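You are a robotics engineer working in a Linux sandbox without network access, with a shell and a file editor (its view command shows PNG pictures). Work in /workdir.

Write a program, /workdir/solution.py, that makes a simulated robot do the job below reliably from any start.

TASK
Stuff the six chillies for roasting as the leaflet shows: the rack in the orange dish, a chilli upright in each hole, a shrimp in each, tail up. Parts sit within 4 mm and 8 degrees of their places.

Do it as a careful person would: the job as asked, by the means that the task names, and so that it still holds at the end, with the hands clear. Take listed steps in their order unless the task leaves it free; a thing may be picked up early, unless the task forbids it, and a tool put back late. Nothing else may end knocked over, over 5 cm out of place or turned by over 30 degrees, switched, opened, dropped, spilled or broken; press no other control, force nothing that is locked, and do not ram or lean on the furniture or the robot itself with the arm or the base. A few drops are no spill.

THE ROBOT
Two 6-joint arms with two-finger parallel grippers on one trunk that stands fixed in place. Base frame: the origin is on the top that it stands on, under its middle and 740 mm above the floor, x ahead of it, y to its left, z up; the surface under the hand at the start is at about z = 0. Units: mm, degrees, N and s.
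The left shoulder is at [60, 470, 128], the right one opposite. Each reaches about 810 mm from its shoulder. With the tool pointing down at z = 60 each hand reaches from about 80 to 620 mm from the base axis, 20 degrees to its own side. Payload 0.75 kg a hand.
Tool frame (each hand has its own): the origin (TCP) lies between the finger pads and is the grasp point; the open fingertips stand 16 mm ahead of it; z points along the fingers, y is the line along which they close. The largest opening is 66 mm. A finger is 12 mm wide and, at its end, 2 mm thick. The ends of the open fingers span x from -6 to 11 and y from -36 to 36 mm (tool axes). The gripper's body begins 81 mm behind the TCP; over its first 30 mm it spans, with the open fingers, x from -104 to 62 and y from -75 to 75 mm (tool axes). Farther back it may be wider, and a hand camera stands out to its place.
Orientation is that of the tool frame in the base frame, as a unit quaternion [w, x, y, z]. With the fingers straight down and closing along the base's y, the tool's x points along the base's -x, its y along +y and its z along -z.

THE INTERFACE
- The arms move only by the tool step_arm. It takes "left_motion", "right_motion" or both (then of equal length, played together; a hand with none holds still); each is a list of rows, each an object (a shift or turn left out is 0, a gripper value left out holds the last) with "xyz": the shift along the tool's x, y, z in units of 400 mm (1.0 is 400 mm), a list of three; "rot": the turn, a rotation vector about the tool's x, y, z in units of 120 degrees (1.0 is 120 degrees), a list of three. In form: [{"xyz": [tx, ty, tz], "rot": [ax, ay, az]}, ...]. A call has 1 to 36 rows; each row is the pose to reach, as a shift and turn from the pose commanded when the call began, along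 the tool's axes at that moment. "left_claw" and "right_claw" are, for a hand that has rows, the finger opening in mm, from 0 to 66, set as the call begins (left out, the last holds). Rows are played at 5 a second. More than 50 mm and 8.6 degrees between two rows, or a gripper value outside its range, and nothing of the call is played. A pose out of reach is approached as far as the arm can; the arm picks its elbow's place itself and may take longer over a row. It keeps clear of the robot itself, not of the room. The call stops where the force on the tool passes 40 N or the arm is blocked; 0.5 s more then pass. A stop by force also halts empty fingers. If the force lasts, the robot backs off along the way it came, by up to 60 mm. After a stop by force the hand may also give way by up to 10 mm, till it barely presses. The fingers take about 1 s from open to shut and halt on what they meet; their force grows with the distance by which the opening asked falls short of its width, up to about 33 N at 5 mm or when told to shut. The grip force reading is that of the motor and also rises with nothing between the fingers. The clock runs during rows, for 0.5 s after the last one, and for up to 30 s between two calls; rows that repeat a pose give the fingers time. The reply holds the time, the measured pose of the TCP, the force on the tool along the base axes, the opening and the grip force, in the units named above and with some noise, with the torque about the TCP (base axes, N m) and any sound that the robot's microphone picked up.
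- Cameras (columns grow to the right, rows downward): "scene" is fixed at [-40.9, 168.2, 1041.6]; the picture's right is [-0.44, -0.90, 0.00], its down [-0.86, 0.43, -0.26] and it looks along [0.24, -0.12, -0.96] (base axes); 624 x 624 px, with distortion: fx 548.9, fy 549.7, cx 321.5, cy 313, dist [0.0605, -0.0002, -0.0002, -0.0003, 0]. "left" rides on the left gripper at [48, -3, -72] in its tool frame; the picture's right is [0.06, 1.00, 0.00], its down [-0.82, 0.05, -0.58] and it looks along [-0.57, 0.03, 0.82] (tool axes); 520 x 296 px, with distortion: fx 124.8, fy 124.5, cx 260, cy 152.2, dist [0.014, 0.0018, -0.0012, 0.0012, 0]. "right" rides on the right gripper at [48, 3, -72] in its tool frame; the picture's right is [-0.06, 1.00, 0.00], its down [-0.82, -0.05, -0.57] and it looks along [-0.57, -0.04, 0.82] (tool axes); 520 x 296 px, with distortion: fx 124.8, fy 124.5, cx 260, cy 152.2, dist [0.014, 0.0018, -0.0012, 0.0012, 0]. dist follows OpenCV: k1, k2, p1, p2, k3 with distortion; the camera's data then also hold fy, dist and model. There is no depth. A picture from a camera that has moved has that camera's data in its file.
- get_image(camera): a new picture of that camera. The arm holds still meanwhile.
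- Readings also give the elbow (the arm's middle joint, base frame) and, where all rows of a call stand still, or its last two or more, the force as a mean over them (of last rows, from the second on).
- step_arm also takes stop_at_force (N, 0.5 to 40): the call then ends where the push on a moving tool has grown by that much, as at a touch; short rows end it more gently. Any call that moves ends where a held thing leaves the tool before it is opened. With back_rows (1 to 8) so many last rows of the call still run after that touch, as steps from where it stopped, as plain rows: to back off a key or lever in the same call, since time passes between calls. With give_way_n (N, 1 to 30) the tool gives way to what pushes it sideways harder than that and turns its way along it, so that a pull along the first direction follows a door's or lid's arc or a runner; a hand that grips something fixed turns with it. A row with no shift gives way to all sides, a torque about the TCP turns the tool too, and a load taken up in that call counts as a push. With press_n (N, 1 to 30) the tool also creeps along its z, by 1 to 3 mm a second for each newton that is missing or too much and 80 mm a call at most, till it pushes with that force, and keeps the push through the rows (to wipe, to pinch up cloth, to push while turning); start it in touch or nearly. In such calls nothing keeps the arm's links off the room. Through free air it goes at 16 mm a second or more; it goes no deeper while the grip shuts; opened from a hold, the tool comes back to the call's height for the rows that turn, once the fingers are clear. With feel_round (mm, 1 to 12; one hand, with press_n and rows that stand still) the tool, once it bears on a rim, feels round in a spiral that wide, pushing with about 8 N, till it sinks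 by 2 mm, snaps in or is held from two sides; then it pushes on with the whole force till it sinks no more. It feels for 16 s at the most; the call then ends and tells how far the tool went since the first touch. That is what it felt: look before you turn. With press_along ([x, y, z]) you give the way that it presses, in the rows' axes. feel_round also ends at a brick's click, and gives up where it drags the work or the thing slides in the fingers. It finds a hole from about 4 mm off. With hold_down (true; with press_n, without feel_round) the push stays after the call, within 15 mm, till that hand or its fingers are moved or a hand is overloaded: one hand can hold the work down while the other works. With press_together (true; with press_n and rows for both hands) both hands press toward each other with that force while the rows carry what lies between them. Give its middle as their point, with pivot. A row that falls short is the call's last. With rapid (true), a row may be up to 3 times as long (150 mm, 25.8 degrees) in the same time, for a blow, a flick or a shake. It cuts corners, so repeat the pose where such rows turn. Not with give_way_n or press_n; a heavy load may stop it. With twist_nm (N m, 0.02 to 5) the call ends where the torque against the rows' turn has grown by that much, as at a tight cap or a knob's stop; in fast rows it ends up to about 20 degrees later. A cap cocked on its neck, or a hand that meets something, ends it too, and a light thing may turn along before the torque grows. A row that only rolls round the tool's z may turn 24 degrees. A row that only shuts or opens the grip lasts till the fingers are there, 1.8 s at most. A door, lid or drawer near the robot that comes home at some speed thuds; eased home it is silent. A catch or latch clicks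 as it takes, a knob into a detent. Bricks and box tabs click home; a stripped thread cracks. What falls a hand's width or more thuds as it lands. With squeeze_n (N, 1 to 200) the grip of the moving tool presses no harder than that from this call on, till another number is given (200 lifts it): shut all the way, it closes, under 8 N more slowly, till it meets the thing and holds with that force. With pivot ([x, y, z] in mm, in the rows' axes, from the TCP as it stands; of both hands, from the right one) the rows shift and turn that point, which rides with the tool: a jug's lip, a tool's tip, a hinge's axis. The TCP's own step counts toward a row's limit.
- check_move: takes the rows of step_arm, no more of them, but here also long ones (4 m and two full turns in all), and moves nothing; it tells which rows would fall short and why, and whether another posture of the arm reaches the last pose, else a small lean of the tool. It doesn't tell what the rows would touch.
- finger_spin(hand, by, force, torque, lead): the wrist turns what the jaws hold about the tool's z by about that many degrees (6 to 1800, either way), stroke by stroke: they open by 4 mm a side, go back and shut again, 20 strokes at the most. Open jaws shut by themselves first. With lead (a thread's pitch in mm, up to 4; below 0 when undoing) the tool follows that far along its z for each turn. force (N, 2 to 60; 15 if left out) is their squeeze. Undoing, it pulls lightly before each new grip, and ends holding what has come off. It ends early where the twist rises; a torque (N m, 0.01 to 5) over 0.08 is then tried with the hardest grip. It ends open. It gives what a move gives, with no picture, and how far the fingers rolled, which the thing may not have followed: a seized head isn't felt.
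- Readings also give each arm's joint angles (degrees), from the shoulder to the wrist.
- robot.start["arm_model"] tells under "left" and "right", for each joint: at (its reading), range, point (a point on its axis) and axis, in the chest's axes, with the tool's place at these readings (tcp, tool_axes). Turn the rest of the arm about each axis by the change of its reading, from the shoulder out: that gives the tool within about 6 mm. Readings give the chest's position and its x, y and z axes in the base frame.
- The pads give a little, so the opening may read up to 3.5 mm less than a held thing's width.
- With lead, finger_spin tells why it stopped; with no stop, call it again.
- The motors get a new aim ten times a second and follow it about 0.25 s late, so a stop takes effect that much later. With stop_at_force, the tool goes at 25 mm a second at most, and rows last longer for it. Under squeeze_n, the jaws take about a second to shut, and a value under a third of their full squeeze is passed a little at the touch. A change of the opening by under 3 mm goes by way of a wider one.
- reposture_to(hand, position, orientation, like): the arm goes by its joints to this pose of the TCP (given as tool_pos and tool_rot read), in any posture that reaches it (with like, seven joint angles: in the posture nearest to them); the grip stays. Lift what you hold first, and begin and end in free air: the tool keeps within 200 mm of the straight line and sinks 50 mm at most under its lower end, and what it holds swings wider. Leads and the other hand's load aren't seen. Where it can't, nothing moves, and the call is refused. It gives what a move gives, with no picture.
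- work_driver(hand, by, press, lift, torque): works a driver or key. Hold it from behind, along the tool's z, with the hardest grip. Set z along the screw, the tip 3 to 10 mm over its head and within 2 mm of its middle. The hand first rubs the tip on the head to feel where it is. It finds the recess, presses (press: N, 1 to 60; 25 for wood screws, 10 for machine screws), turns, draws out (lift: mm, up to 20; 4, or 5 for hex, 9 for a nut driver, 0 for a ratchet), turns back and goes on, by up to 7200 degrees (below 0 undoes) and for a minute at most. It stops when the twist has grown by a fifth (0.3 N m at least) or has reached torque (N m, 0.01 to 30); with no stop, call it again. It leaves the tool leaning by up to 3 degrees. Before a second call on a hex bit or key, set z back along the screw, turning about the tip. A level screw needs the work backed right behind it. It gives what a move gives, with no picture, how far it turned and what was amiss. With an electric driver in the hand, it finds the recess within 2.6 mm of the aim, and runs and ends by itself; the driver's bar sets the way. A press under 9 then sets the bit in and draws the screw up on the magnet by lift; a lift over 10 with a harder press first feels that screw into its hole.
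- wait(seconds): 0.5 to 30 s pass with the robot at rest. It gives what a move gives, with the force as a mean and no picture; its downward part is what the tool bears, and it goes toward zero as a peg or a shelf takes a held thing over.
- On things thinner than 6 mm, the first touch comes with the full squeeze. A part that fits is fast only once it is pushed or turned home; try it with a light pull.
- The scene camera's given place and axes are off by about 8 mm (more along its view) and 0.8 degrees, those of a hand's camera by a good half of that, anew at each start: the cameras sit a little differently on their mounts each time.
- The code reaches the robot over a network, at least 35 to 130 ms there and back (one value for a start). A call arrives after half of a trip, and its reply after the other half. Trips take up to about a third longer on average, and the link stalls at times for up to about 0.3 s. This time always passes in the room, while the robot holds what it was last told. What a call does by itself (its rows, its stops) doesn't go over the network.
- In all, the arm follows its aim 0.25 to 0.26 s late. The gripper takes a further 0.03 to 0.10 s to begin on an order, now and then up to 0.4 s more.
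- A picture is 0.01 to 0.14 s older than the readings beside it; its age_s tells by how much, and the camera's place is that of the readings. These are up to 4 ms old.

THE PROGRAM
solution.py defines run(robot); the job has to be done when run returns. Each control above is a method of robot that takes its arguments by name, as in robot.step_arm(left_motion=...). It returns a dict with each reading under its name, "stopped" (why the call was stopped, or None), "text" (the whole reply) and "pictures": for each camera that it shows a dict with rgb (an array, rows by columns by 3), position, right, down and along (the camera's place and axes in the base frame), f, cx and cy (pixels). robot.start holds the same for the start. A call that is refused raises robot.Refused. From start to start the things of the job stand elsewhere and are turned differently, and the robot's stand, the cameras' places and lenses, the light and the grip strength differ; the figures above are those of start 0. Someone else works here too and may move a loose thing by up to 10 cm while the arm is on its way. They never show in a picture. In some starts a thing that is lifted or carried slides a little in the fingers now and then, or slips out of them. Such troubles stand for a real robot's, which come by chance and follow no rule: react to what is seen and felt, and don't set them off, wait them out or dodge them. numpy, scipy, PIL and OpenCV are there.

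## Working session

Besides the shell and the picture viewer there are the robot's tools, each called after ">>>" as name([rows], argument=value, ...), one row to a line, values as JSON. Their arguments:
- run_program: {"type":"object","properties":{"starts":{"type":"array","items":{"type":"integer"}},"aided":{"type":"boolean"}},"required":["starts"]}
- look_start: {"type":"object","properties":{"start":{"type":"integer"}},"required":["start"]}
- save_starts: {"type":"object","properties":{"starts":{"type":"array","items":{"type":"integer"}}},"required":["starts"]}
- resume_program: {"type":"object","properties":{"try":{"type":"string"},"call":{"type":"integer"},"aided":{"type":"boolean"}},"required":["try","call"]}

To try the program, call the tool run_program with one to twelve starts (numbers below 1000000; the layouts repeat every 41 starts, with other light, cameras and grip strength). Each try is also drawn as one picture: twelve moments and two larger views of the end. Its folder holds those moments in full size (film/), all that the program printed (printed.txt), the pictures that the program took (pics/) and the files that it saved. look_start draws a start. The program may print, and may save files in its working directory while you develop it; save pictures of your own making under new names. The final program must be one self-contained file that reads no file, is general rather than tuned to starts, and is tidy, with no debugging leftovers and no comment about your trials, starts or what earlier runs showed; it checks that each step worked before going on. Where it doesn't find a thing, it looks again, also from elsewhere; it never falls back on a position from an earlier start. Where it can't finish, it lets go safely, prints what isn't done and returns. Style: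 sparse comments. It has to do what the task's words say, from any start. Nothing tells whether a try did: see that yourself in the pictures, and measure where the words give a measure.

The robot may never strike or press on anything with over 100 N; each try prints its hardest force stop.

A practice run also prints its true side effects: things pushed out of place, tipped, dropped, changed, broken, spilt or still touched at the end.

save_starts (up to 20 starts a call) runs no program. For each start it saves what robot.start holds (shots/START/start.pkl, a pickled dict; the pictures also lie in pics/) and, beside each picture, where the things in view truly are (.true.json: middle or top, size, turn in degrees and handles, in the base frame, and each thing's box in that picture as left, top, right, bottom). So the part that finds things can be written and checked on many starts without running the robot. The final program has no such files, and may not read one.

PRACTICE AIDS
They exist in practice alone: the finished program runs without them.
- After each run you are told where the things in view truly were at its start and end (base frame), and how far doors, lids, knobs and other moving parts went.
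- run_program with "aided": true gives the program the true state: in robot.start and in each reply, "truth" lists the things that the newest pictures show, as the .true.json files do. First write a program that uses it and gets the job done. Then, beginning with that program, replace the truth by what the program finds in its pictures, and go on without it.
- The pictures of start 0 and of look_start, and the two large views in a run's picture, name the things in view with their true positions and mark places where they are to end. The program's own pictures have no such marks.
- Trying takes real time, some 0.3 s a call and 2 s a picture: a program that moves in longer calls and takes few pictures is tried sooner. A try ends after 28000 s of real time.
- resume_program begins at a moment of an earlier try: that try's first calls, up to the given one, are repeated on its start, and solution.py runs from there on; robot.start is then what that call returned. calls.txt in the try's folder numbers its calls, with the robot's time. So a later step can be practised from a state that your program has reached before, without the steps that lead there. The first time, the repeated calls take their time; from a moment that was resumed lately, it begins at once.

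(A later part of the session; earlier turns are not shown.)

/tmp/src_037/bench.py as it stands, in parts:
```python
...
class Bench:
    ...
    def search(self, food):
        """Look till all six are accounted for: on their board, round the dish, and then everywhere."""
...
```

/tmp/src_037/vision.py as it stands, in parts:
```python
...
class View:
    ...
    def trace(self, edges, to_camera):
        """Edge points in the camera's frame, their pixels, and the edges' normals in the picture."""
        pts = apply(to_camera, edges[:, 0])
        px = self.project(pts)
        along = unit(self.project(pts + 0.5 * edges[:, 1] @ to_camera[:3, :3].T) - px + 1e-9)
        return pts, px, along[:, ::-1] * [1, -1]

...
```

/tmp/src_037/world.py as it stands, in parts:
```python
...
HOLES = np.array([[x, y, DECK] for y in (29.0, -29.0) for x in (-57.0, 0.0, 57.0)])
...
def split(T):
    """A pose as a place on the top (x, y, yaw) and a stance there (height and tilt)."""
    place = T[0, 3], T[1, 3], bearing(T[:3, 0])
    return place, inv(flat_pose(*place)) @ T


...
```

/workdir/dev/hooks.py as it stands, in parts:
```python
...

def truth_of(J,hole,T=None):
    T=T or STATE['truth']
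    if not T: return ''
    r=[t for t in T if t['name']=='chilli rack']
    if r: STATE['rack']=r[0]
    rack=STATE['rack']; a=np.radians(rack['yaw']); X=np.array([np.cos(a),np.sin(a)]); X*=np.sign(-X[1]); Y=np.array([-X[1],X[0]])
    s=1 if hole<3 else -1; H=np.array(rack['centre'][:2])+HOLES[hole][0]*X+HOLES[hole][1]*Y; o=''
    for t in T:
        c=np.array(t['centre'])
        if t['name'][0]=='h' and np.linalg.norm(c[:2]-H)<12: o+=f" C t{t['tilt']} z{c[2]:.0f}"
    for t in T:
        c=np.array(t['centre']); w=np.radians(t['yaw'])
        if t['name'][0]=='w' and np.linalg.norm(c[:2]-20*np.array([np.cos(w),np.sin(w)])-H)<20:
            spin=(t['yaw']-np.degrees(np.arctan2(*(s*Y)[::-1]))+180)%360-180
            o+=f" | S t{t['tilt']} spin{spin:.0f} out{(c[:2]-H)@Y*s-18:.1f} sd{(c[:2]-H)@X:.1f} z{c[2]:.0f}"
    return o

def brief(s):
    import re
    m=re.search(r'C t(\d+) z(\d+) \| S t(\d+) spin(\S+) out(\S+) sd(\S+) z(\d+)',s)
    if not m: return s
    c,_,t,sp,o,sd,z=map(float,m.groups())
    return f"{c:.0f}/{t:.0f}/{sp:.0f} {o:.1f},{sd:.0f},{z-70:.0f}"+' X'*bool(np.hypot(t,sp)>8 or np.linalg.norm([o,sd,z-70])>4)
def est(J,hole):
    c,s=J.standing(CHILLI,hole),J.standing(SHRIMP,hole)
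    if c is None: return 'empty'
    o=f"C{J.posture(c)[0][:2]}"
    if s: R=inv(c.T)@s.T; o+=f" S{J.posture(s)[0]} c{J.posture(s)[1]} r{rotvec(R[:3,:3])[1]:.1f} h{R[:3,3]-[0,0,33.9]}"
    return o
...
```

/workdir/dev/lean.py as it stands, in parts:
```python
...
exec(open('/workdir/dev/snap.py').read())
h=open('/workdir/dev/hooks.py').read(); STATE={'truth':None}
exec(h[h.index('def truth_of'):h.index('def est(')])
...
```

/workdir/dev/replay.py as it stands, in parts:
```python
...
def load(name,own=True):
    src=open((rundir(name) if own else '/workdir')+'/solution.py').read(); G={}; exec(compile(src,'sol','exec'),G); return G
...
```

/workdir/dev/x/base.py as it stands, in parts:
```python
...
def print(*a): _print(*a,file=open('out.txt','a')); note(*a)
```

```bash
cd /workdir; for s in 58 59 62; do echo == $s; grep -h '#aud\|#est\|#draw\|#pair\|#rel\| nudge_rack' runs/038_start$s/trace.txt | awk '/#aud/{f=1} f' | sed 's/  */ /g' | cut -c1-230 | head -48; done
```

```text
== 58
 482 935s #aud R1,0,1 1/15/7 1.8,-7,1 X | 1/12/0 3.6,-5,0 X | 1/10/-10 3.3,-1,0 X | 1/5/0 5.1,-2,-1 X | 1/4/1 4.2,-0,-1 X | 1/7/-8 5.9,-3,-2 X 7s
 482 935s #est -3/-5/6 1.3,-6,1 r19 h4.7*! | -2/-0/1 2.9,-4,0 r12 h3.2*! | -2/3/-8 3.6,-2,-1 r12 h1.8*! | -4/4/0 6.4,-1,-1 r1 h4.0* | -2/4/2 4.9,0,-1 r2 h3.0* | -2/4/-9 5.5,-3,-1 r10 h3.1*!
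 494 964s #rel 0 R1,0,1 2/6/-8 4.9,4,-2 X
 507 988s #rel 5 R2,0,0 1/7/3 5.2,2,-2 X
 520 1011s #rel 2 R2,0,0 3/5/-1 5.2,-0,-2 X
 533 1030s #rel 1 R2,0,0 2/7/1 6.1,-0,-2 X
 540 1048s nudge_rack
 561 1086s nudge_rack
 588 1131s #aud R1,0,0 2/7/-6 5.9,4,-2 X | 3/9/-1 7.2,-1,-3 X | 4/8/-1 6.2,-0,-3 X | 1/7/0 6.0,-2,-2 X | 1/7/4 5.2,1,-2 X | 1/9/3 6.1,0,-3 X 3s
 588 1131s #est -4/6/-6 5.6,4,-2 r6 h2.3*! | -3/9/0 6.2,-1,-3 r6 h1.3* | -4/9/-1 5.9,-0,-3 r5 h1.3* | -4/7/-1 6.7,-1,-2 r3 h3.2* | -2/6/2 5.6,2,-2 r4 h2.3* | -3/7/2 5.6,1,-2 r5 h1.6*
 600 1152s #rel 0 R1,0,0 2/6/-1 6.1,-0,-2 X
 615 1179s #aud R1,0,0 2/6/-1 6.1,-0,-2 X | 3/9/-1 7.2,-1,-3 X | 4/8/-1 6.2,-0,-3 X | 1/7/0 6.0,-2,-2 X | 1/7/4 5.2,1,-2 X | 2/9/3 6.1,0,-3 X 5s
 615 1179s #est -4/6/-1 5.5,0,-1 r3 h2.5* | -4/9/1 6.2,-1,-3 r5 h1.4* | -4/9/-1 5.8,-0,-3 r5 h0.9* | -4/7/0 6.7,-1,-2 r3 h2.9* | -3/7/2 5.6,2,-2 r5 h2.1* | -3/7/1 5.7,1,-2 r4 h1.9*
 615 1179s #draw 1 25.5 0.6 dip 4.2 side [0.8 0. ]
 621 1193s #pair 1 R1,0,0 7/2/3 -0.8,-2,1 | 5/2/7 0.3,3,0 || tips [ 0.4 -0.5 -5.2] w 27.5 f 3.8 1.8s
 623 1196s #drawn R1,0,0 3/6/-1 7.1,-0,-2 X | 5/2/4 2.3,-3,0 | 5/9/-1 6.2,-0,-3 X | 1/7/0 5.0,-2,-2 X | 4/4/7 1.4,4,0 X | 1/9/3 5.1,0,-3 X 
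 623 1196s #draw 0 25.5 0.6 dip 4.2 side [-0.3 -0.8]
 629 1203s #pair 0 R1,0,0 6/0/-1 1.1,-1,1 | 7/1/-1 -1.0,-1,0 || tips [-0.9 -0.4 -6.2] w 26.8 f 0.6 1.7s
 631 1205s #drawn R1,0,0 6/1/-1 1.1,-1,0 | 4/2/4 2.3,-3,0 | 5/9/-1 6.2,-0,-3 X | 5/2/-1 1.0,-2,0 | 4/4/7 1.4,4,-1 X | 1/9/3 5.1,0,-3 X 
 631 1205s #draw 2 23.5 0.6 dip 4.2 side [0.5 0. ]
 638 1218s #pair 2 R1,0,0 6/2/-4 0.1,0,1 | 7/1/5 -0.7,3,1 || tips [-0.4 0.1 -5.6] w 26.4 f 6.0 2.1s
 640 1220s #drawn R2,1,0 0/7/0 6.1,-0,-2 X | 0/7/4 5.3,-2,-2 X | 4/4/-4 1.2,-0,-1 | 5/2/-1 2.1,-1,0 | 3/5/6 3.4,4,-1 X | 5/3/6 1.1,1,0 
 647 1239s nudge_rack
 672 1280s #aud R1,1,0 0/6/0 5.1,-0,-2 X | 0/7/4 5.3,-2,-2 X | 5/5/-3 1.3,-2,-1 | 2/9/-1 7.1,-1,-3 X | 1/8/7 5.4,3,-2 X | 1/8/6 5.3,2,-2 X 5s
 672 1280s #est -2/6/1 5.4,-1,-1 r3 h2.5* | -2/7/5 4.7,-3,-2 r7 h1.2* | 2/6/-4 1.3,-2,-1 r9 h-1.7*! | -4/8/-2 6.7,-1,-2 r5 h2.2* | -3/6/4 5.8,1,-2 r5 h2.4* | -3/6/3 5.8,-1,-2 r6 h2.6*
 684 1303s #rel 2 R1,1,0 0/2/-1 3.2,1,-1
 699 1330s #aud R1,1,1 1/7/-1 6.2,-1,-2 X | 1/7/3 5.3,-1,-2 X | 0/2/-1 3.2,1,-1 | 2/9/-2 6.1,-2,-3 X | 1/8/6 5.4,2,-2 X | 1/8/5 6.3,2,-2 X 5s
 699 1330s #est -3/6/0 5.7,-1,-1 r3 h2.6* | -2/7/5 5.2,-2,-2 r7 h1.5* | -2/3/1 4.2,-0,-1 r2 h2.6* | -4/9/-2 6.7,-1,-2 r5 h2.1* | -2/7/5 5.3,2,-2 r7 h1.8* | -3/7/4 5.3,2,-2 r6 h1.6*
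 699 1330s #draw 1 23.5 0.6 dip 4.2 side [2.5 1.2]
 707 1346s #pair 1 R1,1,1 7/4/8 -2.8,-2,2 X | 6/2/7 0.3,3,0 || tips [ 0.1 -0.4 -3.9] w 26.0 f 7.8 1.7s
 709 1348s #drawn R1,1,0 1/8/0 6.1,-0,-2 X | 5/8/9 1.0,1,0 X | 1/3/0 5.2,-0,-1 X | 1/8/-1 6.1,-1,-2 X | 3/4/7 2.2,2,-1 X | 0/8/6 4.3,4,-2 X 
 709 1348s #draw 0 23.5 0.6 dip 4.2 side [ 0.5 -1.6]
 715 1355s #pair 0 R1,1,0 7/6/2 -1.1,2,1 | 7/1/-2 0.1,-0,1 || tips [ 0.3 -0.7 -5.4] w 25.7 f 5.8 1.8s
 717 1357s #drawn R1,1,0 6/5/3 -0.1,2,1 | 5/8/8 2.0,1,0 X | 0/3/0 5.2,-0,-1 X | 5/2/-3 1.1,-0,0 | 1/5/7 3.3,2,-1 X | 0/8/6 4.3,4,-2 X 
 717 1357s #draw 2 23.5 0.6 dip 4.2 side [1.1 0.9]
 724 1370s #pair 2 R1,1,0 7/4/0 -0.7,-3,2 | 7/7/8 -2.0,-1,1 X || tips [-1.2 -0.7 -5.5] w 27.0 f 4.6 1.8s
 726 1372s #drawn R1,1,0 6/6/2 -0.1,2,0 | 4/9/8 3.0,2,-1 X | 4/6/0 1.5,-4,0 X | 5/3/-2 2.1,-1,0 | 0/7/7 4.3,2,-2 X | 6/8/10 0.0,-1,0 X 
 741 1401s #aud R1,1,0 6/6/2 -0.1,2,0 | 4/9/8 3.0,2,-1 X | 4/6/0 1.5,-4,0 X | 5/3/-2 2.1,-1,0 | 0/7/7 4.3,2,-2 X | 6/8/10 0.0,-1,0 X 4s
 741 1401s #est 5/0/2 0.1,2,0 r7 h-0.0! | 2/0/8 1.9,1,0 r10 h2.3*! | 1/2/0 0.6,-5,0 r4 h-0.4*! | 3/2/-4 1.3,-2,-2 r6 h0.4 | -2/5/3 5.6,1,-1 r5 h2.9* | 3/-0/5 1.2,-3,0 r7 h1.1*!
 753 1423s #rel 2 R1,1,0 0/4/0 6.1,1,-1 X
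 768 1451s #aud R1,1,0 5/6/2 0.9,2,0 | 4/9/8 3.0,2,-1 X | 0/4/0 6.1,1,-1 X | 4/4/-2 2.0,-2,-1 | 0/7/7 4.3,2,-2 X | 5/8/9 0.0,-1,0 X 4s
 768 1451s #est 4/1/2 0.3,3,0 r6 h-0.2 | 2/4/8 2.4,1,-1 r11 h-0.1*! | -2/4/0 4.9,0,-1 r2 h2.5* | 2/4/-3 2.3,-2,-1 r7 h0.3 | -2/6/5 5.3,2,-2 r6 h2.2* | 3/1/7 0.8,-2,0 r10 h0.1*!
 780 1477s #rel 5 R1,1,0 1/5/2 5.2,2,-1 X
 797 1505s #rel 1 R1,1,0 0/4/-1 5.2,-0,-1 X
 820 1553s #aud R1,1,0 5/7/2 0.9,3,0 | 0/4/-1 5.2,-0,-1 X | 0/4/0 6.1,1,-1 X | 3/5/-2 3.0,-2,-1 | 0/7/7 4.3,2,-2 X | 1/6/2 5.2,2,-2 X 5s
 820 1553s #est 3/2/2 1.1,4,0 r6 h0.2* | -2/4/0 4.9,-1,-1 r3 h2.7* | -3/5/0 4.9,1,-1 r3 h2.0*! | 1/4/-3 3.4,-2,-1 r6 h1.0* | -2/6/3 5.6,0,-1 r5 h2.6* | -3/6/1 5.5,0,-2 r4 h2.5*
 820 1553s #draw 1 25.5 0.2 dip 4.2 side [ 0.8 -0.7]
 826 1563s #pair 1 R1,1,0 7/7/5 0.0,1,1 X | 5/8/6 0.6,7,1 X || tips [ 0.3 -0.7 -5. ] w 26.8 f 5.3 2.3s
== 59
 654 1243s #aud R0,0,0 4/13/6 4.6,-7,-2 X | 3/17/8 1.5,-8,0 X | 4/15/1 1.5,-8,0 X | 3/7/2 6.1,0,-2 X | 4/13/3 5.5,-3,-4 X | 3/8/1 6.2,-0,-2 X 16s
 654 1243s #est -3/5/7 4.7,-7,-2 r11 h2.3*! | -3/-1/7 1.7,-8,-1 r17 h3.2*! | -2/1/1 2.4,-7,-1 r10 h2.1*! | -4/5/1 6.3,1,-1 r5 h3.8* | -4/11/2 5.3,-3,-4 r9 h-0.7*! | -3/7/0 5.8,-0,-2 r4 h1.9*
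 666 1264s #rel 0 R0,0,0 1/4/0 4.3,0,-1 X
 684 1289s #rel 2 R0,0,0 2/4/1 5.2,1,-1 X
 698 1315s #rel 1 R0,0,0 4/11/-15 5.4,2,-2 X
 712 1342s #rel 4 R2,-2,0 1/7/0 6.2,-0,-2 X
 719 1361s nudge_rack
 738 1398s nudge_rack
 786 1493s #aud R0,1,0 4/12/1 5.9,-4,-3 X | 2/11/-14 5.4,2,-1 X | 4/12/-2 2.7,-5,-2 X | 3/11/3 7.2,-0,-3 X | 4/11/0 6.3,-1,-3 X | 4/11/2 6.3,-1,-3 X 15s
 786 1493s #est -4/9/2 5.4,-5,-3 r7 h0.9* | -4/6/-12 5.1,2,-2 r15 h1.7*! | -1/6/-2 2.8,-6,-2 r7 h-0.2*! | -5/8/2 6.4,-1,-2 r5 h2.3* | -4/10/-1 6.3,-1,-3 r7 h0.9* | -3/9/1 6.0,-1,-3 r5 h1.5*
 808 1525s #rel 2 R0,1,0 6/13/-7 6.5,4,-4 X
 823 1548s #rel 1 R1,1,0 3/7/1 5.2,-0,-2 X
 856 1626s #aud R1,1,0 6/14/1 5.7,-6,-3 X | 3/7/1 5.2,-0,-2 X | 5/13/-7 6.4,3,-4 X | 3/11/3 7.2,-0,-3 X | 3/10/0 6.2,-0,-3 X | 2/9/1 5.2,1,-3 X 19s
 856 1626s #est -5/10/2 5.7,-6,-3 r8 h0.6*! | -4/6/1 5.3,0,-2 r3 h1.9* | -6/13/-5 6.6,2,-4 r9 h0.0*! | -5/3/2 6.9,-1,-3 r6 h5.3*! | -4/10/-1 6.0,-0,-3 r6 h1.0* | -3/8/0 5.5,1,-2 r5 h1.3*
 870 1651s #rel 0 R1,1,0 5/11/1 6.2,-1,-3 X
 884 1672s #rel 2 R1,1,0 6/14/-8 6.6,5,-4 X
 899 1699s #rel 3 R1,1,0 3/11/0 6.2,-1,-3 X
 932 1779s #aud R1,1,0 5/11/1 6.2,-1,-3 X | 3/7/0 5.2,-0,-2 X | 6/14/-8 6.6,5,-4 X | 3/11/0 6.2,-1,-3 X | 3/10/0 6.2,-0,-3 X | 2/9/1 5.2,1,-3 X 19s
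 932 1779s #est -5/11/2 6.3,-1,-3 r6 h0.8* | -4/7/1 5.4,0,-2 r3 h1.5* | -6/14/-7 6.2,5,-5 r11 h-0.9*! | -5/9/-1 6.5,-1,-3 r5 h1.7* | -3/9/-1 5.9,-0,-3 r6 h1.0* | -3/8/1 5.5,1,-2 r6 h1.2*
 947 1805s #rel 2 R1,1,0 6/14/1 6.2,1,-4 X
== 62
 456 869s #aud R-1,0,0 2/4/6 2.8,-6,0 X | 0/11/-3 3.9,-3,0 X | 1/7/6 3.9,-3,-2 X | 3/7/2 7.1,-1,-2 X | 3/7/0 7.1,-1,-2 X | 1/9/0 5.1,-1,-2 X 8s
 456 869s #est -1/2/5 2.6,-6,0 r6 h1.8* | -2/1/-2 3.9,-3,0 r11 h3.4*! | -2/7/6 4.9,-2,-2 r8 h1.1*! | -4/7/2 6.3,0,-2 r5 h2.4* | -4/7/0 6.4,-1,-2 r3 h2.4* | -2/7/-2 5.2,-1,-2 r9 h1.6*!
 468 890s #rel 5 R-1,0,0 1/5/3 5.0,-0,-1 X
 481 914s #rel 2 R-1,0,0 0/3/1 4.0,-1,-1 X
 496 934s #rel 1 R-1,0,0 2/5/0 6.0,-1,-2 X
 519 988s #aud R-1,0,0 1/4/6 3.8,-6,-1 X | 2/5/0 6.0,-1,-2 X | 0/4/1 5.0,-1,-1 X | 3/8/2 6.1,-1,-2 X | 2/8/0 6.1,-1,-2 X | 0/5/3 4.0,-0,-1 X 9s
 519 988s #est -2/3/6 3.4,-5,-1 r7 h1.8* | -3/6/2 5.8,-1,-2 r4 h2.6* | -2/5/1 4.8,-0,-1 r3 h2.2* | -4/7/2 6.4,-0,-2 r5 h2.4* | -4/7/0 6.6,-0,-2 r4 h2.6* | -1/4/3 4.6,1,-1 r5 h2.5*
 519 988s #draw 1 25.5 0.6 dip 4.2 side [ 1.4 -0.7]
 527 1000s #pair 1 R-1,0,0 6/3/1 -1.1,-3,1 | 6/6/4 -0.9,-3,1 || tips [ 0.9 -0. -4.8] w 26.7 f 2.1 2.0s
 529 1003s #drawn R-1,0,0 1/4/6 3.9,-5,-1 X | 4/3/1 1.9,-3,0 | 0/3/1 5.0,-1,-1 X | 3/8/2 6.1,-1,-2 X | 5/8/4 1.2,-4,0 X | 0/5/3 5.0,-0,-1 X 
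 529 1003s #draw 0 23.5 0.6 dip 4.2 side [3.6 0. ]
 538 1017s #pair 0 R-1,0,0 5/1/5 1.0,-2,1 | 7/2/0 -0.9,-1,1 || tips [ 0.3 0.7 -6.5] w 26.8 f 5.9 2.1s
 540 1019s #drawn R-1,0,0 3/3/4 1.9,-3,-1 | 0/7/2 6.0,-2,-2 X | 0/4/1 4.0,-1,-1 X | 5/1/0 1.1,-1,0 | 3/8/4 4.2,-4,-1 X | 0/5/3 5.0,-0,-1 X 
 540 1019s #draw 2 25.5 0.6 dip 4.2 side [0.4 0.7]
 548 1032s #pair 2 R-1,0,0 5/5/0 -0.9,1,2 | 5/6/5 -0.1,5,0 X || tips [ 1.7 0.8 -4.1] w 27.5 f 2.3 1.6s
 550 1034s #drawn R-1,0,0 1/7/4 4.9,-4,-2 X | 1/7/2 6.0,-2,-2 X | 4/3/0 2.1,2,0 | 4/2/0 2.1,-1,0 | 3/8/4 3.1,-3,-1 X | 4/7/4 0.8,7,0 X 
 565 1062s #aud R-1,0,0 1/7/4 4.9,-4,-2 X | 1/7/2 6.0,-2,-2 X | 4/3/0 2.1,2,0 | 4/2/0 2.1,-1,0 | 3/8/4 3.1,-3,-1 X | 4/7/4 0.8,7,0 X 6s
 565 1062s #est -2/7/3 4.7,-3,-2 r6 h1.1* | -2/8/4 5.3,-2,-2 r7 h1.2* | 3/1/0 1.9,2,0 r4 h1.3 | 3/1/0 1.9,-1,0 r4 h1.5 | -1/3/4 3.5,-4,-1 r7 h1.6* | 3/1/4 1.0,6,0 r8 h0.6*!
 579 1095s #rel 5 R-1,0,0 1/3/1 4.0,1,-1 X
 593 1118s #aud R-1,0,0 1/7/4 4.9,-3,-2 X | 0/7/2 6.0,-2,-2 X | 4/5/1 1.1,3,0 | 3/4/0 3.1,-2,-1 | 3/8/4 4.2,-4,-1 X | 1/3/1 4.0,1,-1 X 6s
 593 1118s #est -2/7/4 4.6,-2,-2 r6 h1.1* | -2/8/5 5.2,-2,-2 r7 h1.1*! | 2/1/1 2.0,4,0 r4 h1.7* | 1/1/1 4.7,-0,0 r5 h4.4*! | -1/5/3 3.5,-4,-1 r6 h1.0* | -1/3/1 4.0,2,-1 r2 h2.2*
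 593 1118s #draw 1 25.5 0.2 dip 4.2 side [ 2.4 -2.2]
 599 1133s #pair 1 R-1,0,0 6/7/0 -0.1,-5,1 X | 6/7/5 0.1,-2,1 X || tips [-0.2 0. -6.2] w 27.3 f 1.7 1.6s
 601 1135s #drawn R-1,1,0 1/7/4 5.0,-2,-2 X | 4/8/0 2.9,-5,-1 X | 3/6/1 2.2,4,0 X | 2/5/0 4.1,-1,-1 X | 4/8/6 3.1,-2,-1 X | 0/3/1 4.0,2,-1 X 
 601 1135s #draw 0 25.5 0.2 dip 4.2 side [1.8 0.3]
 607 1146s #pair 0 R-1,1,0 6/6/3 0.9,-5,1 X | 7/6/2 -1.9,-4,1 X || tips [-1.3 1. -6.8] w 26.9 f 6.1 1.6s
 609 1148s #drawn R-1,1,0 4/7/2 1.8,-6,0 X | 3/8/0 3.9,-4,-1 X | 3/6/1 3.2,4,-1 X | 5/7/3 0.2,-4,0 X | 3/8/6 3.1,-2,-1 X | 0/3/1 4.0,2,-1 X 
 609 1148s #draw 2 23.5 0.6 dip 4.2 side [-1.2 1.3]
 617 1164s #pair 2 R-1,1,0 7/10/2 -1.2,-7,1 X | 6/11/0 -0.8,-5,1 X || tips [-1.5 -0.4 -7.2] w 27.5 f 5.9 3.4s
 619 1166s #drawn R-1,1,0 4/9/2 2.8,-7,-1 X | 3/8/0 3.9,-5,-1 X | 6/11/1 0.8,-7,0 X | 5/7/2 1.2,-5,0 X | 4/9/6 4.1,-3,-2 X | 5/12/1 1.3,-6,0 X 
 638 1208s #aud R-1,1,0 4/9/2 2.8,-7,-1 X | 3/8/0 3.9,-5,-1 X | 6/11/1 0.8,-7,0 X | 5/7/2 1.2,-5,0 X | 4/9/6 4.1,-3,-2 X | 5/12/1 1.3,-6,0 X 7s
 638 1208s #est 1/3/3 2.3,-7,-1 r6 h0.8* | -1/5/1 3.5,-5,-1 r7 h0.7* | 4/3/2 0.6,-8,-1 r9 h-1.0*! | 2/1/2 1.0,-5,0 r4 h0.3* | -1/4/6 4.3,-2,-1 r9 h1.9*! | 3/0/0 1.3,-7,0 r7 h1.2*!
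 650 1231s #rel 5 R-1,1,0 0/6/1 5.0,-0,-1 X
 662 1253s #rel 2 R-1,1,0 1/5/-1 4.0,0,-1 X
 681 1282s #rel 4 R0,1,0 3/10/-1 7.1,-3,-3 X
 696 1311s #aud R0,1,0 3/9/2 3.8,-6,-2 X | 2/9/0 3.9,-4,-2 X | 1/5/-1 4.1,1,-1 X | 4/7/2 2.2,-4,-1 X | 3/10/-1 7.1,-3,-3 X | 0/6/1 6.0,-0,-1 X 4s
 696 1311s #est -1/5/3 3.8,-6,-1 r6 h1.3* | -2/6/1 4.4,-4,-2 r6 h1.0* | -1/5/-1 4.3,0,-1 r4 h1.5* | 1/3/1 1.7,-5,-1 r5 h-0.0* | -4/9/2 6.6,-2,-3 r6 h1.7* | -1/3/-1 5.4,-1,0 r2 h3.7*
 696 1311s #draw 1 23.5 0.2 dip 4.2 side [ 2.7 -1.3]
 705 1328s #pair 1 R0,1,0 7/9/2 -1.2,-6,1 X | 7/7/4 -1.8,-4,2 X || tips [-0.1 0.7 -5.6] w 25.8 f 7.6 1.8s
 707 1330s #drawn R0,1,0 3/10/3 4.8,-6,-2 X | 5/9/1 0.8,-7,0 X | 1/5/-1 5.1,1,-1 X | 3/8/2 2.2,-5,-1 X | 6/7/5 0.2,-4,0 X | 0/6/1 5.0,-0,-1 X 
 707 1330s #draw 0 23.5 0.2 dip 4.2 side [ 3.5 -2.6]
 717 1345s #pair 0 R0,1,0 6/5/3 -0.1,-4,1 | 7/11/0 -3.1,4,2 X || tips [ 0.1 0.7 -4.2] w 24.9 f 6.9 1.6s
 719 1347s #drawn R0,1,0 4/7/2 0.8,-6,0 X | 3/9/2 2.8,-7,-1 X | 2/8/-2 5.0,0,-2 X | 6/11/0 -2.2,6,1 X | 3/8/4 3.2,-4,-1 X | 1/7/1 5.0,-0,-2 X 
 719 1347s #draw 2 25.5 0.6 dip 4.2 side [-0.1 -1.6]
 729 1362s #pair 2 R0,1,0 6/5/-1 -1.0,-1,2 | 6/5/1 -0.9,-1,1 || tips [ 0.7 0. -4.9] w 27.0 f 2.6 1.6s
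 731 1364s #drawn R0,1,0 4/7/2 1.8,-6,0 X | 3/9/2 2.8,-6,-1 X | 4/6/-2 2.0,-2,-1 | 6/11/0 -1.2,6,1 X | 3/8/4 3.2,-4,-1 X | 4/5/2 2.1,-1,0 
 746 1391s #aud R0,1,0 4/7/2 1.8,-6,0 X | 3/9/2 2.8,-6,-1 X | 4/6/-2 2.0,-2,-1 | 6/11/0 -1.2,6,1 X | 3/8/4 3.2,-4,-1 X | 4/5/2 2.1,-1,0 5s
 746 1391s #est 3/2/1 1.1,-5,0 r7 h0.0*! | 0/4/3 2.2,-6,-1 r7 h0.1* | 2/4/-2 2.6,-2,-1 r7 h0.2* | 5/-3/-1 -1.1,5,1 r11 h0.7*! | -1/4/5 3.3,-4,-1 r8 h0.8*! | 3/2/1 2.4,-0,0 r7 h1.3
```

```bash
cd /workdir; cat > dev/calls.py <<'EOF'
import sys,re,pickle,numpy as np
h=open('/workdir/dev/hooks.py').read(); STATE={'truth':None}; HOLES=np.array([[x,y,0] for y in (29,-29) for x in (-57,0,57)])
exec(h[h.index('def truth_of'):h.index('def est(')])
run,s=sys.argv[1].split('_'); L=pickle.load(open(f'/workdir/runs/{run}_start{s}/log.pkl','rb'))
for k in range(int(sys.argv[2]),int(sys.argv[3])):
    n,a,d=L[k]; side=next((x for x in('left','right') if a and x+'_motion' in a),None)
    if side: print(k,f"{d['t']:.1f} z{d[side+'_tool_pos'][2]:.0f} o{d[side+'_opening']:.0f} n{len(a[side+'_motion'])}",' | '.join(f"{brief(truth_of(None,hh,d.get('truth'))).replace(' X',''):16s}" for hh in range(6)))
EOF
python3 dev/calls.py 038_62 519 552; python3 dev/calls.py 038_58 620 642
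```

```text
520 992.9 z135 o66 n18 1/4/6 3.8,-6,-1  | 2/5/0 6.0,-1,-2  | 0/4/1 5.0,-1,-1  | 3/8/2 6.1,-1,-2  | 2/8/0 6.1,-1,-2  | 0/5/3 4.0,-0,-1 
522 994.2 z135 o44 n1 1/4/6 3.8,-6,-1  | 2/5/0 6.0,-1,-2  | 0/4/1 5.0,-1,-1  | 3/8/2 6.1,-1,-2  | 2/8/0 6.1,-1,-2  | 0/5/3 4.0,-0,-1 
523 995.3 z101 o44 n3 1/4/6 3.8,-6,-1  | 2/5/0 6.0,-1,-2  | 0/4/1 5.0,-1,-1  | 3/8/2 6.1,-1,-2  | 2/8/0 6.1,-1,-2  | 0/5/3 4.0,-0,-1 
524 996.5 z90 o44 n3 1/4/6 3.8,-6,-1  | 2/5/0 6.0,-1,-2  | 0/4/1 5.0,-1,-1  | 3/8/2 6.1,-1,-2  | 2/8/0 6.1,-1,-2  | 0/5/3 4.0,-0,-1 
525 997.5 z87 o44 n2 1/4/6 3.8,-6,-1  | 2/5/0 6.0,-1,-2  | 0/4/1 5.0,-1,-1  | 3/8/2 6.1,-1,-2  | 2/8/0 6.1,-1,-2  | 0/5/3 4.0,-0,-1 
526 998.4 z89 o44 n2 1/4/6 3.8,-6,-1  | 2/5/0 6.0,-1,-2  | 0/4/1 5.0,-1,-1  | 3/8/2 6.1,-1,-2  | 2/8/0 6.1,-1,-2  | 0/5/3 4.0,-0,-1 
527 1000.4 z89 o27 n1 1/4/6 3.9,-5,-1  | 6/3/1 -1.1,-3,1  | 0/3/1 4.0,-1,-1  | 3/8/2 6.1,-1,-2  | 6/6/4 -0.9,-3,1  | 0/5/3 5.0,-0,-1 
528 1002.6 z134 o31 n7 1/4/6 3.9,-5,-1  | 4/3/1 1.9,-3,0   | 0/3/1 5.0,-1,-1  | 3/8/2 6.1,-1,-2  | 5/8/4 1.2,-4,0   | 0/5/3 5.0,-0,-1 
530 1008.6 z134 o31 n26 1/4/6 3.9,-5,-1  | 4/3/1 1.9,-3,0   | 0/3/1 5.0,-1,-1  | 3/8/2 6.1,-1,-2  | 5/8/4 1.2,-4,0   | 0/5/3 5.0,-0,-1 
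532 1009.7 z134 o45 n1 1/4/6 3.9,-5,-1  | 4/3/1 1.9,-3,0   | 0/3/1 5.0,-1,-1  | 3/8/2 6.1,-1,-2  | 5/8/4 1.2,-4,0   | 0/5/3 5.0,-0,-1 
533 1010.9 z100 o45 n3 1/4/6 3.9,-5,-1  | 4/3/1 1.9,-3,0   | 0/3/1 5.0,-1,-1  | 3/8/2 6.1,-1,-2  | 5/8/4 1.2,-4,0   | 0/5/3 5.0,-0,-1 
534 1011.8 z98 o45 n2 1/4/6 3.9,-5,-1  | 4/3/1 1.9,-3,0   | 0/3/1 5.0,-1,-1  | 3/8/2 6.1,-1,-2  | 5/8/4 1.2,-4,0   | 0/5/3 5.0,-0,-1 
535 1012.8 z99 o45 n2 1/4/6 3.9,-5,-1  | 4/3/1 1.9,-3,0   | 0/3/1 5.0,-1,-1  | 3/8/2 6.1,-1,-2  | 5/8/4 1.2,-4,0   | 0/5/3 5.0,-0,-1 
536 1014.0 z90 o44 n3 1/4/6 3.9,-5,-1  | 4/4/1 2.9,-3,-1  | 0/3/1 5.0,-1,-1  | 3/8/2 6.1,-1,-2  | 5/8/4 1.2,-4,0   | 0/5/3 5.0,-0,-1 
537 1015.0 z89 o44 n2 2/5/6 3.9,-5,-2  | 0/7/2 5.0,-2,-2  | 1/4/1 4.0,-1,-1  | 2/8/2 7.1,-1,-2  | 5/7/4 2.2,-4,0   | 0/5/3 5.0,-0,-1 
538 1017.1 z87 o27 n1 5/1/5 1.0,-2,1   | 0/7/2 6.0,-2,-2  | 0/4/1 4.0,-1,-1  | 7/2/0 -0.9,-1,1  | 3/8/4 4.2,-4,-1  | 0/5/3 5.0,-0,-1 
539 1019.1 z132 o31 n7 3/3/4 1.9,-3,-1  | 0/7/2 6.0,-2,-2  | 0/4/1 4.0,-1,-1  | 5/1/0 1.1,-1,0   | 3/8/4 4.2,-4,-1  | 0/5/3 5.0,-0,-1 
541 1025.3 z136 o31 n27 3/3/4 1.9,-3,-1  | 0/7/2 6.0,-2,-2  | 0/4/1 4.0,-1,-1  | 5/1/0 1.1,-1,0   | 3/8/4 4.2,-4,-1  | 0/5/3 5.0,-0,-1 
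543 1026.5 z136 o41 n1 3/3/4 1.9,-3,-1  | 0/7/2 6.0,-2,-2  | 0/4/1 4.0,-1,-1  | 5/1/0 1.1,-1,0   | 3/8/4 4.2,-4,-1  | 0/5/3 5.0,-0,-1 
544 1027.6 z102 o41 n3 3/3/4 1.9,-3,-1  | 0/7/2 6.0,-2,-2  | 0/4/1 4.0,-1,-1  | 5/1/0 1.1,-1,0   | 3/8/4 4.2,-4,-1  | 0/5/3 5.0,-0,-1 
545 1029.0 z89 o41 n4 3/3/4 1.9,-3,-1  | 0/7/2 6.0,-2,-2  | 0/4/1 4.0,-1,-1  | 5/1/0 1.1,-1,0   | 3/8/4 4.2,-4,-1  | 0/5/3 5.0,-0,-1 
546 1030.0 z90 o41 n2 3/3/4 1.9,-3,-1  | 0/7/2 5.0,-2,-2  | 0/3/1 4.0,-1,-1  | 5/2/0 1.1,-1,0   | 3/8/4 4.2,-4,-1  | 2/7/3 5.0,-0,-2 
547 1030.9 z90 o41 n2 3/3/4 1.9,-3,-1  | 0/7/2 5.0,-2,-2  | 0/3/1 4.0,-1,-1  | 5/2/0 1.1,-1,0   | 3/8/4 4.2,-4,-1  | 2/7/3 5.0,-0,-2 
548 1032.5 z90 o28 n1 1/7/4 4.9,-4,-2  | 1/7/2 6.0,-2,-2  | 5/5/0 -0.9,1,2   | 4/2/0 2.1,-1,0   | 3/8/4 3.1,-3,-1  | 5/6/5 -0.1,5,0  
549 1034.5 z136 o32 n7 1/7/4 4.9,-4,-2  | 1/7/2 6.0,-2,-2  | 4/3/0 2.1,2,0    | 4/2/0 2.1,-1,0   | 3/8/4 3.1,-3,-1  | 4/7/4 0.8,7,0   
551 1039.3 z223 o32 n20 1/7/4 4.9,-4,-2  | 1/7/2 6.0,-2,-2  | 4/3/0 2.1,2,0    | 4/2/0 2.1,-1,0   | 3/8/4 3.1,-3,-1  | 4/7/4 0.8,7,0   
620 1191.5 z86 o44 n3 2/6/-1 6.1,-0,-2 | 3/9/-1 7.2,-1,-3 | 4/8/-1 6.2,-0,-3 | 1/7/0 6.0,-2,-2  | 1/7/4 5.2,1,-2   | 2/9/3 6.1,0,-3  
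621 1193.3 z86 o28 n1 3/6/-1 7.1,-0,-2 | 7/2/3 -0.8,-2,1  | 5/8/-1 6.2,-0,-3 | 1/7/0 5.0,-2,-2  | 5/2/7 0.3,3,0    | 1/9/3 5.1,0,-2  
622 1196.3 z133 o31 n7 3/6/-1 7.1,-0,-2 | 5/2/4 2.3,-3,0   | 5/9/-1 6.2,-0,-3 | 1/7/0 5.0,-2,-2  | 4/4/7 1.4,4,0    | 1/9/3 5.1,0,-3  
624 1197.9 z133 o31 n4 3/6/-1 7.1,-0,-2 | 5/2/4 2.3,-3,0   | 5/9/-1 6.2,-0,-3 | 1/7/0 5.0,-2,-2  | 4/4/7 1.4,4,0    | 1/9/3 5.1,0,-3  
626 1199.1 z133 o44 n1 3/6/-1 7.1,-0,-2 | 5/2/4 2.3,-3,0   | 5/9/-1 6.2,-0,-3 | 1/7/0 5.0,-2,-2  | 4/4/7 1.4,4,0    | 1/9/3 5.1,0,-3  
627 1200.3 z97 o44 n3 3/6/-1 7.1,-0,-2 | 5/2/4 2.3,-3,0   | 5/9/-1 6.2,-0,-3 | 1/7/0 5.0,-2,-2  | 4/4/7 1.4,4,0    | 1/9/3 5.1,0,-3  
628 1201.5 z87 o44 n3 3/6/-1 7.1,-0,-2 | 5/2/4 2.3,-3,0   | 5/9/-1 6.2,-0,-3 | 1/7/0 5.0,-2,-2  | 4/4/7 1.4,4,0    | 1/9/3 5.1,0,-3  
629 1203.2 z84 o27 n1 6/0/-1 1.1,-1,1  | 5/2/4 2.3,-3,0   | 5/9/-1 6.2,-0,-3 | 7/1/-1 -1.0,-1,0 | 4/4/7 1.4,4,-1   | 1/9/3 5.1,0,-3  
630 1205.2 z131 o31 n7 6/1/-1 1.1,-1,0  | 4/2/4 2.3,-3,0   | 5/9/-1 6.2,-0,-3 | 5/2/-1 1.0,-2,0  | 4/4/7 1.4,4,-1   | 1/9/3 5.1,0,-3  
632 1211.3 z132 o31 n26 6/1/-1 1.1,-1,0  | 4/2/4 2.3,-3,0   | 5/9/-1 6.2,-0,-3 | 5/2/-1 1.0,-2,0  | 4/4/7 1.4,4,-1   | 1/9/3 5.1,0,-3  
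634 1212.4 z132 o45 n1 6/1/-1 1.1,-1,0  | 4/2/4 2.3,-3,0   | 5/9/-1 6.2,-0,-3 | 5/2/-1 1.0,-2,0  | 4/4/7 1.4,4,-1   | 1/9/3 5.1,0,-3  
635 1213.6 z96 o45 n3 6/1/-1 1.1,-1,0  | 4/2/4 2.3,-3,0   | 5/9/-1 6.2,-0,-3 | 5/2/-1 1.0,-2,0  | 4/4/7 1.4,4,-1   | 1/9/3 5.1,0,-3  
636 1214.6 z98 o45 n2 6/1/-1 1.1,-1,0  | 4/2/4 2.3,-3,0   | 5/9/-1 6.2,-0,-3 | 5/2/-1 1.0,-2,0  | 4/4/7 1.4,4,-1   | 1/9/3 5.1,0,-3  
637 1215.8 z87 o45 n3 6/1/-1 1.1,-1,0  | 4/2/4 2.3,-3,0   | 5/9/-1 6.2,-0,-3 | 5/2/-1 1.0,-2,0  | 4/4/7 1.4,4,-1   | 1/9/3 5.1,0,-3  
638 1217.9 z85 o26 n1 0/7/0 6.1,-0,-2  | 0/7/4 5.3,-2,-2  | 6/2/-4 0.1,0,1   | 5/2/-1 2.1,-1,0  | 3/5/7 2.4,5,-1   | 7/1/5 -0.7,3,1  
639 1219.9 z131 o30 n7 0/7/0 6.1,-0,-2  | 0/7/4 5.3,-2,-2  | 4/4/-4 1.2,-0,-1 | 5/2/-1 2.1,-1,0  | 3/5/6 3.4,4,-1   | 5/3/6 1.1,1,0   
641 1224.9 z217 o30 n21 0/7/0 6.1,-0,-2  | 0/7/4 5.3,-2,-2  | 4/4/-4 1.2,-0,-1 | 5/2/-1 2.1,-1,0  | 3/5/6 3.4,4,-1   | 5/3/6 1.1,1,0   
```

```bash
cd /workdir; cat > dev/sq.py <<'EOF'
import sys,re,glob,numpy as np
np.set_printoptions(precision=1,suppress=True,linewidth=200)
ST=r'(\d+)/(\d+)/(-?\d+) (\S+),(\S+),(-?\d+)'
def states(l): return np.array(re.findall(ST,l),float)
def arr(l,k=0): return np.array(re.findall(r'\[([^\]]*)\]',l)[k].split(),float)
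rows=[]
for d in sorted(glob.glob(f'/workdir/runs/{sys.argv[1]}_*')):
    tr=[l for l in open(d+'/trace.txt') if '#' in l]
    for i,l in enumerate(tr):
        if '#pair' in l and '#mouth' in tr[i-1] and i+1<len(tr) and '#mouth' in tr[i+1]:
            b,a=tr[i-1],tr[i+1]; turn=re.search(r'#plan (\w+) \((-?\d+)',tr[i-2]); c=int(l.split()[3])
            sb,sa,sh=states(b),states(a),states(l); mb,ma=arr(b),arr(a); tips=arr(l); dr=arr(a,1)-arr(b,1)
            if len(sb)<2 or len(sa)<2: continue
            # seat y of the far row is -X of the rack, of the near row +X
            lat=lambda m:np.array([-m[1],m[3]])
            print(d[-2:],l.split()[0],c,turn.group(1)[0],f'{turn.group(2):>3}','tips',tips,'lat',lat(mb),'->',lat(ma),'out',mb[::2],'->',ma[::2],'sd',sb[:,4],'->',sa[:,4],'spin',sb[:,2],sa[:,2],'o',sa[:,3],'dr',dr[:2])
            for k in (0,1): rows.append([int(d[-2:]),tips[0],lat(mb)[k],lat(ma)[k],sb[k,4],sa[k,4],sb[k,1]-sb[k,0],ma[2*k],sa[k,3]])
R=np.array(rows)
def reg(y,*X):
    A=np.c_[tuple(X)+(np.ones(len(y)),)]; w=np.linalg.lstsq(A,y,rcond=None)[0]; print(np.round(w,2).tolist(),'res',round((y-A@w).std(),2),'of',round(y.std(),2))
reg(R[:,5],R[:,4],R[:,3],R[:,2]); reg(R[:,3],R[:,1],R[:,2]); reg(R[:,5],R[:,4],R[:,1]); reg(R[:,8],R[:,7])
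EOF
python3 dev/sq.py 038 | sed 's/\[ /[/g; s/\. / /g; s/\.\]/]/g; s/  */ /g'
```

```text
58 621 1 l 90 tips [0.4 -0.5 -5.2] lat [-0.1 0.7] -> [0.6 1.6] out [2.9 1.6] -> [-2.9 -2.3] sd [-1 1] -> [-3 4] spin [-1 4] [4 7] o [2.3 1.4] dr [0.2 0.1]
58 629 0 l 90 tips [-0.9 -0.4 -6.2] lat [0.2 -0.2] -> [-0.1 0.1] out [2.9 2.1] -> [-3.7 -2.9] sd [-0 -2] -> [-1 -2] spin [-1 0] [-1 -1] o [1.1 1 ] dr [0 0.1]
58 638 2 l -90 tips [-0.4 0.1 -5.6] lat [0.5 0.3] -> [-2.2 -1.5] out [3.4 2.1] -> [-2.4 -3.1] sd [-0 0] -> [-0 1] spin [-1 3] [-4 6] o [1.2 1.1] dr [0.4 -0.3]
58 707 1 l 90 tips [0.1 -0.4 -3.9] lat [-0.2 0.4] -> [2.3 -0.8] out [1.9 1.4] -> [-3.1 -1.9] sd [-1 2] -> [1 2] spin [3 6] [9 7] o [1 2.2] dr [0.4 0.1]
58 715 0 l 90 tips [0.3 -0.7 -5.4] lat [-0.1 0.1] -> [0.4 0.9] out [2.5 2.3] -> [-4.4 -3 ] sd [-0 -1] -> [2 -0] spin [0 -1] [3 -3] o [-0.1 1.1] dr [0 -0.2]
58 724 2 l -90 tips [-1.2 -0.7 -5.5] lat [0.9 0.5] -> [-2.2 -2.6] out [1.4 1.9] -> [-2.2 -2.7] sd [-0 4] -> [-4 -1] spin [0 6] [0 10] o [1.5 0 ] dr [-0.1 -0.5]
58 826 1 l 90 tips [0.3 -0.7 -5 ] lat [-0.4 -0.3] -> [2.5 3.3] out [1.7 1 ] -> [-2.9 -1 ] sd [-0 2] -> [2 9] spin [-1 7] [5 6] o [1 2.7] dr [0.2 0 ]
58 834 0 l 90 tips [-0.3 -0.5 -5.6] lat [1.4 0 ] -> [-0.2 0.8] out [0.6 2 ] -> [-4.6 -2.4] sd [2 -2] -> [2 -1] spin [2 -2] [0 -2] o [-1.1 2.1] dr [0.1 0.2]
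58 846 2 l -90 tips [-0.6 -0.6 -7.8] lat [1.1 0.9] -> [-2.5 -2.7] out [1.7 1.9] -> [-2.6 -2.9] sd [1 2] -> [-4 -2] spin [0 3] [-3 6] o [1.4 0.9] dr [-0.1 -0.4]
58 870 1 l 90 tips [-0.5 -1.4 -7.1] lat [2.4 2.9] -> [0.4 1.8] out [-1.3 -0.9] -> [1.7 1.1] sd [2 9] -> [2 2] spin [5 6] [1 -3] o [6.1 4.4] dr [-0.2 0.1]
58 884 1 l 90 tips [-2.7 -1.1 -6.9] lat [0.4 1.7] -> [-2.9 -1.8] out [1.8 1.2] -> [-2.4 -0.3] sd [2 2] -> [-2 -3] spin [1 -3] [-8 -2] o [1.3 3.9] dr [-0.3 0.2]
58 894 2 l -90 tips [-0.1 -0.3 -6.3] lat [-2.5 -1.8] -> [-2.4 -2 ] out [-2.1 0.8] -> [-2.6 -3.2] sd [-3 -2] -> [-2 -4] spin [-4 5] [-6 2] o [1.4 0.8] dr [0 -0.2]
60 768 1 l 90 tips [0.7 0.3 -6.4] lat [0.8 -0.3] -> [2.1 1.6] out [3 3] -> [-2.3 -2.5] sd [3 -0] -> [3 1] spin [-7 2] [-1 0] o [2.6 1.2] dr [0 0.1]
60 778 0 l 90 tips [-2.2 -1.1 -5.5] lat [0.7 0.1] -> [-1.7 -2.1] out [1.6 4.9] -> [-2.5 -2 ] sd [1 -1] -> [-0 -3] spin [-4 0] [-2 2] o [2.2 1.4] dr [-0.9 0.1]
60 791 2 l -90 tips [-0.4 0.2 -2.8] lat [-2.3 1.6] -> [-3.1 -2 ] out [2.1 4 ] -> [-1.3 -2.7] sd [-1 2] -> [-6 -4] spin [0 2] [1 1] o [2.6 -0.3] dr [-0.3 0.1]
60 837 1 l -90 tips [-0.1 -1 -7.8] lat [0.6 0.9] -> [-3.4 -0.2] out [3 2.1] -> [-1.1 -2.2] sd [2 2] -> [-3 2] spin [0 0] [-2 -1] o [2.9 1.1] dr [-0.7 0.2]
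60 847 0 l 90 tips [0.7 0.1 -5.2] lat [0.3 -1.3] -> [1.9 0.2] out [1.1 3 ] -> [-1.9 -2.8] sd [1 -2] -> [5 -1] spin [-1 2] [-3 0] o [1.8 1.4] dr [-0.2 0.1]
60 856 2 l -90 tips [-0.5 -1 -6.6] lat [-2.6 -0.6] -> [-3.2 -2.2] out [1.3 2.5] -> [1.3 -2.4] sd [-6 -2] -> [-4 -4] spin [1 -1] [-3 1] o [3.8 1.7] dr [-0.9 0.4]
60 867 2 l -90 tips [1.9 0.4 -4 ] lat [-3.2 -2.1] -> [0.6 0.3] out [1.5 -2.5] -> [-3.5 -4.1] sd [-4 -4] -> [1 -3] spin [-3 1] [-4 -1] o [0.4 0.6] dr [-0.1 0.1]
61 557 1 l 90 tips [-0.6 0.4 -7.6] lat [0.3 -0.1] -> [2.1 0.5] out [4.3 2.6] -> [-1.8 -2.7] sd [0 -0] -> [3 -1] spin [0 3] [4 0] o [2.3 2.2] dr [0.1 0.2]
61 567 0 l 90 tips [0.8 0.4 -6.1] lat [0.6 0.2] -> [1.4 1.5] out [2 2] -> [-1.8 -3.4] sd [0 -0] -> [-1 2] spin [1 0] [2 -1] o [3.1 -0.1] dr [0.2 -0.3]
61 582 2 l -90 tips [-0.8 -0.5 -5.3] lat [0.2 0.6] -> [-3.1 -2.6] out [2.7 1.9] -> [-1.9 -2.5] sd [-1 -0] -> [-8 -2] spin [1 2] [5 4] o [0.5 1.4] dr [-0.3 -0.1]
61 748 1 l 90 tips [2.3 1.1 -2.8] lat [1.4 1.1] -> [2.6 3.4] out [3.7 2.8] -> [-2.1 -3.2] sd [3 -0] -> [2 4] spin [-2 -2] [4 -5] o [2.2 -0.2] dr [0.7 -0.5]
61 761 0 l 90 tips [-0.3 0.6 -3.9] lat [2.8 1.6] -> [2.6 0.2] out [3.3 2.6] -> [0.4 -3.7] sd [0 2] -> [3 2] spin [3 -1] [5 3] o [3.3 0.9] dr [0 -0.1]
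61 772 2 l -90 tips [0.6 -0.1 -7.2] lat [3.4 1.4] -> [-2.9 -1.6] out [3.8 2.5] -> [-3 -1.7] sd [1 2] -> [-7 -0] spin [2 -1] [0 2] o [-0.3 2.1] dr [-0.2 -0.3]
62 527 1 l -90 tips [0.9 -0 -4.8] lat [0.3 0.7] -> [-0.7 -2.2] out [2.7 2.9] -> [-1.7 -2.1] sd [-1 -1] -> [-3 -4] spin [0 0] [1 4] o [1.9 1.2] dr [0 -0.3]
62 538 0 l 90 tips [0.3 0.7 -6.5] lat [-1 -0.6] -> [-0.3 -0 ] out [1.1 2.9] -> [-1.9 -3.2] sd [-5 -1] -> [-3 -1] spin [6 2] [4 0] o [1.9 1.1] dr [0.2 0.4]
62 548 2 l -90 tips [1.7 0.8 -4.1] lat [-0.1 -0.4] -> [1.3 2.1] out [1.3 1.3] -> [-2.1 -2.3] sd [-1 -0] -> [2 7] spin [1 3] [0 4] o [2.1 0.8] dr [0.1 -0.2]
62 599 1 l -90 tips [-0.2 0 -6.2] lat [0.8 -1.5] -> [-2.6 -2.3] out [1.9 0.7] -> [-0.5 0.1] sd [-2 -4] -> [-5 -2] spin [2 4] [0 6] o [2.9 3.1] dr [0.2 -0.3]
62 607 0 l 90 tips [-1.3 1 -6.8] lat [-0.6 -0.9] -> [-2.5 -2.4] out [1.1 -0.2] -> [-1.7 -2.8] sd [-2 -1] -> [-6 -4] spin [4 0] [2 3] o [1.8 0.2] dr [0.4 0.4]
62 617 2 l -90 tips [-1.5 -0.4 -7.2] lat [3 0.4] -> [-3.5 -3.5] out [0.1 1.3] -> [-2.1 -2 ] sd [4 2] -> [-7 -6] spin [1 1] [1 1] o [0.8 1.3] dr [-0.3 -0.3]
62 705 1 l -90 tips [-0.1 0.7 -5.6] lat [-0.8 -0.3] -> [-2.4 -2.3] out [1.9 3.1] -> [-2 -3.5] sd [-4 -3] -> [-7 -4] spin [0 -1] [1 5] o [0.8 0.2] dr [0.3 -0.2]
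62 717 0 l 90 tips [0.1 0.7 -4.2] lat [-2.7 -2.8] -> [-1.8 0.9] out [1.7 -0.3] -> [-2.2 -4 ] sd [-6 -5] -> [-6 6] spin [3 2] [2 0] o [0.8 -2.2] dr [0 0.6]
62 729 2 l -90 tips [0.7 0 -4.9] lat [0.3 1 ] -> [-1.5 -0.9] out [1.7 1.7] -> [-1.5 -1.9] sd [0 -0] -> [-2 -1] spin [-2 1] [-2 2] o [2 2.1] dr [0 -0.7]
62 787 1 l -90 tips [1.7 0.6 -5 ] lat [-2.1 -1.6] -> [-1.4 -0.3] out [0.4 0.6] -> [-3 -4.2] sd [-6 -4] -> [-7 -2] spin [2 4] [5 -1] o [-1.2 0.1] dr [0.3 -0.2]
62 797 0 l 90 tips [0.8 -0.9 -4.9] lat [-2.4 -0.3] -> [0.4 2.3] out [1.3 1.5] -> [-2.8 -0.2] sd [-5 -0] -> [0 3] spin [2 0] [1 -1] o [1.1 3.9] dr [-0.4 0.5]
62 806 2 l -90 tips [-0.4 0.2 -5.5] lat [-1 0.1] -> [-3.2 -2.6] out [0.9 1.6] -> [-0.7 -2.9] sd [-3 -1] -> [-5 -4] spin [-3 2] [-6 2] o [2.9 0.2] dr [0 -0.6]
62 883 1 l -90 tips [0.5 -0.5 -5.5] lat [-0.2 0.2] -> [-1.3 -0.5] out [2.4 1.5] -> [-3.9 -4.2] sd [-1 -2] -> [-4 -2] spin [0 -1] [-3 1] o [-0.1 0.1] dr [-0.2 0 ]
62 895 0 l 90 tips [0.3 0.2 -4.6] lat [-0.5 -0 ] -> [-0.7 2 ] out [1.2 2 ] -> [-1.6 -1.7] sd [-1 1] -> [-1 7] spin [0 0] [1 1] o [3 0.8] dr [0.1 0.4]
62 903 2 l -90 tips [1.3 -0.2 -5.9] lat [-0.1 -1.7] -> [-1.9 -2.3] out [1.6 0.8] -> [-3.4 -2.8] sd [-1 -4] -> [-4 -4] spin [-3 2] [-1 2] o [0.9 0.2] dr [0 -0.7]
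[0.6, 1.44, -0.76, 0.1] res 1.84 of 3.58
[1.02, 0.3, -0.66] res 1.61 of 1.91
[0.61, 1.41, -0.85] res 3.09 of 3.58
[0.91, 3.52] res 0.69 of 1.32
```

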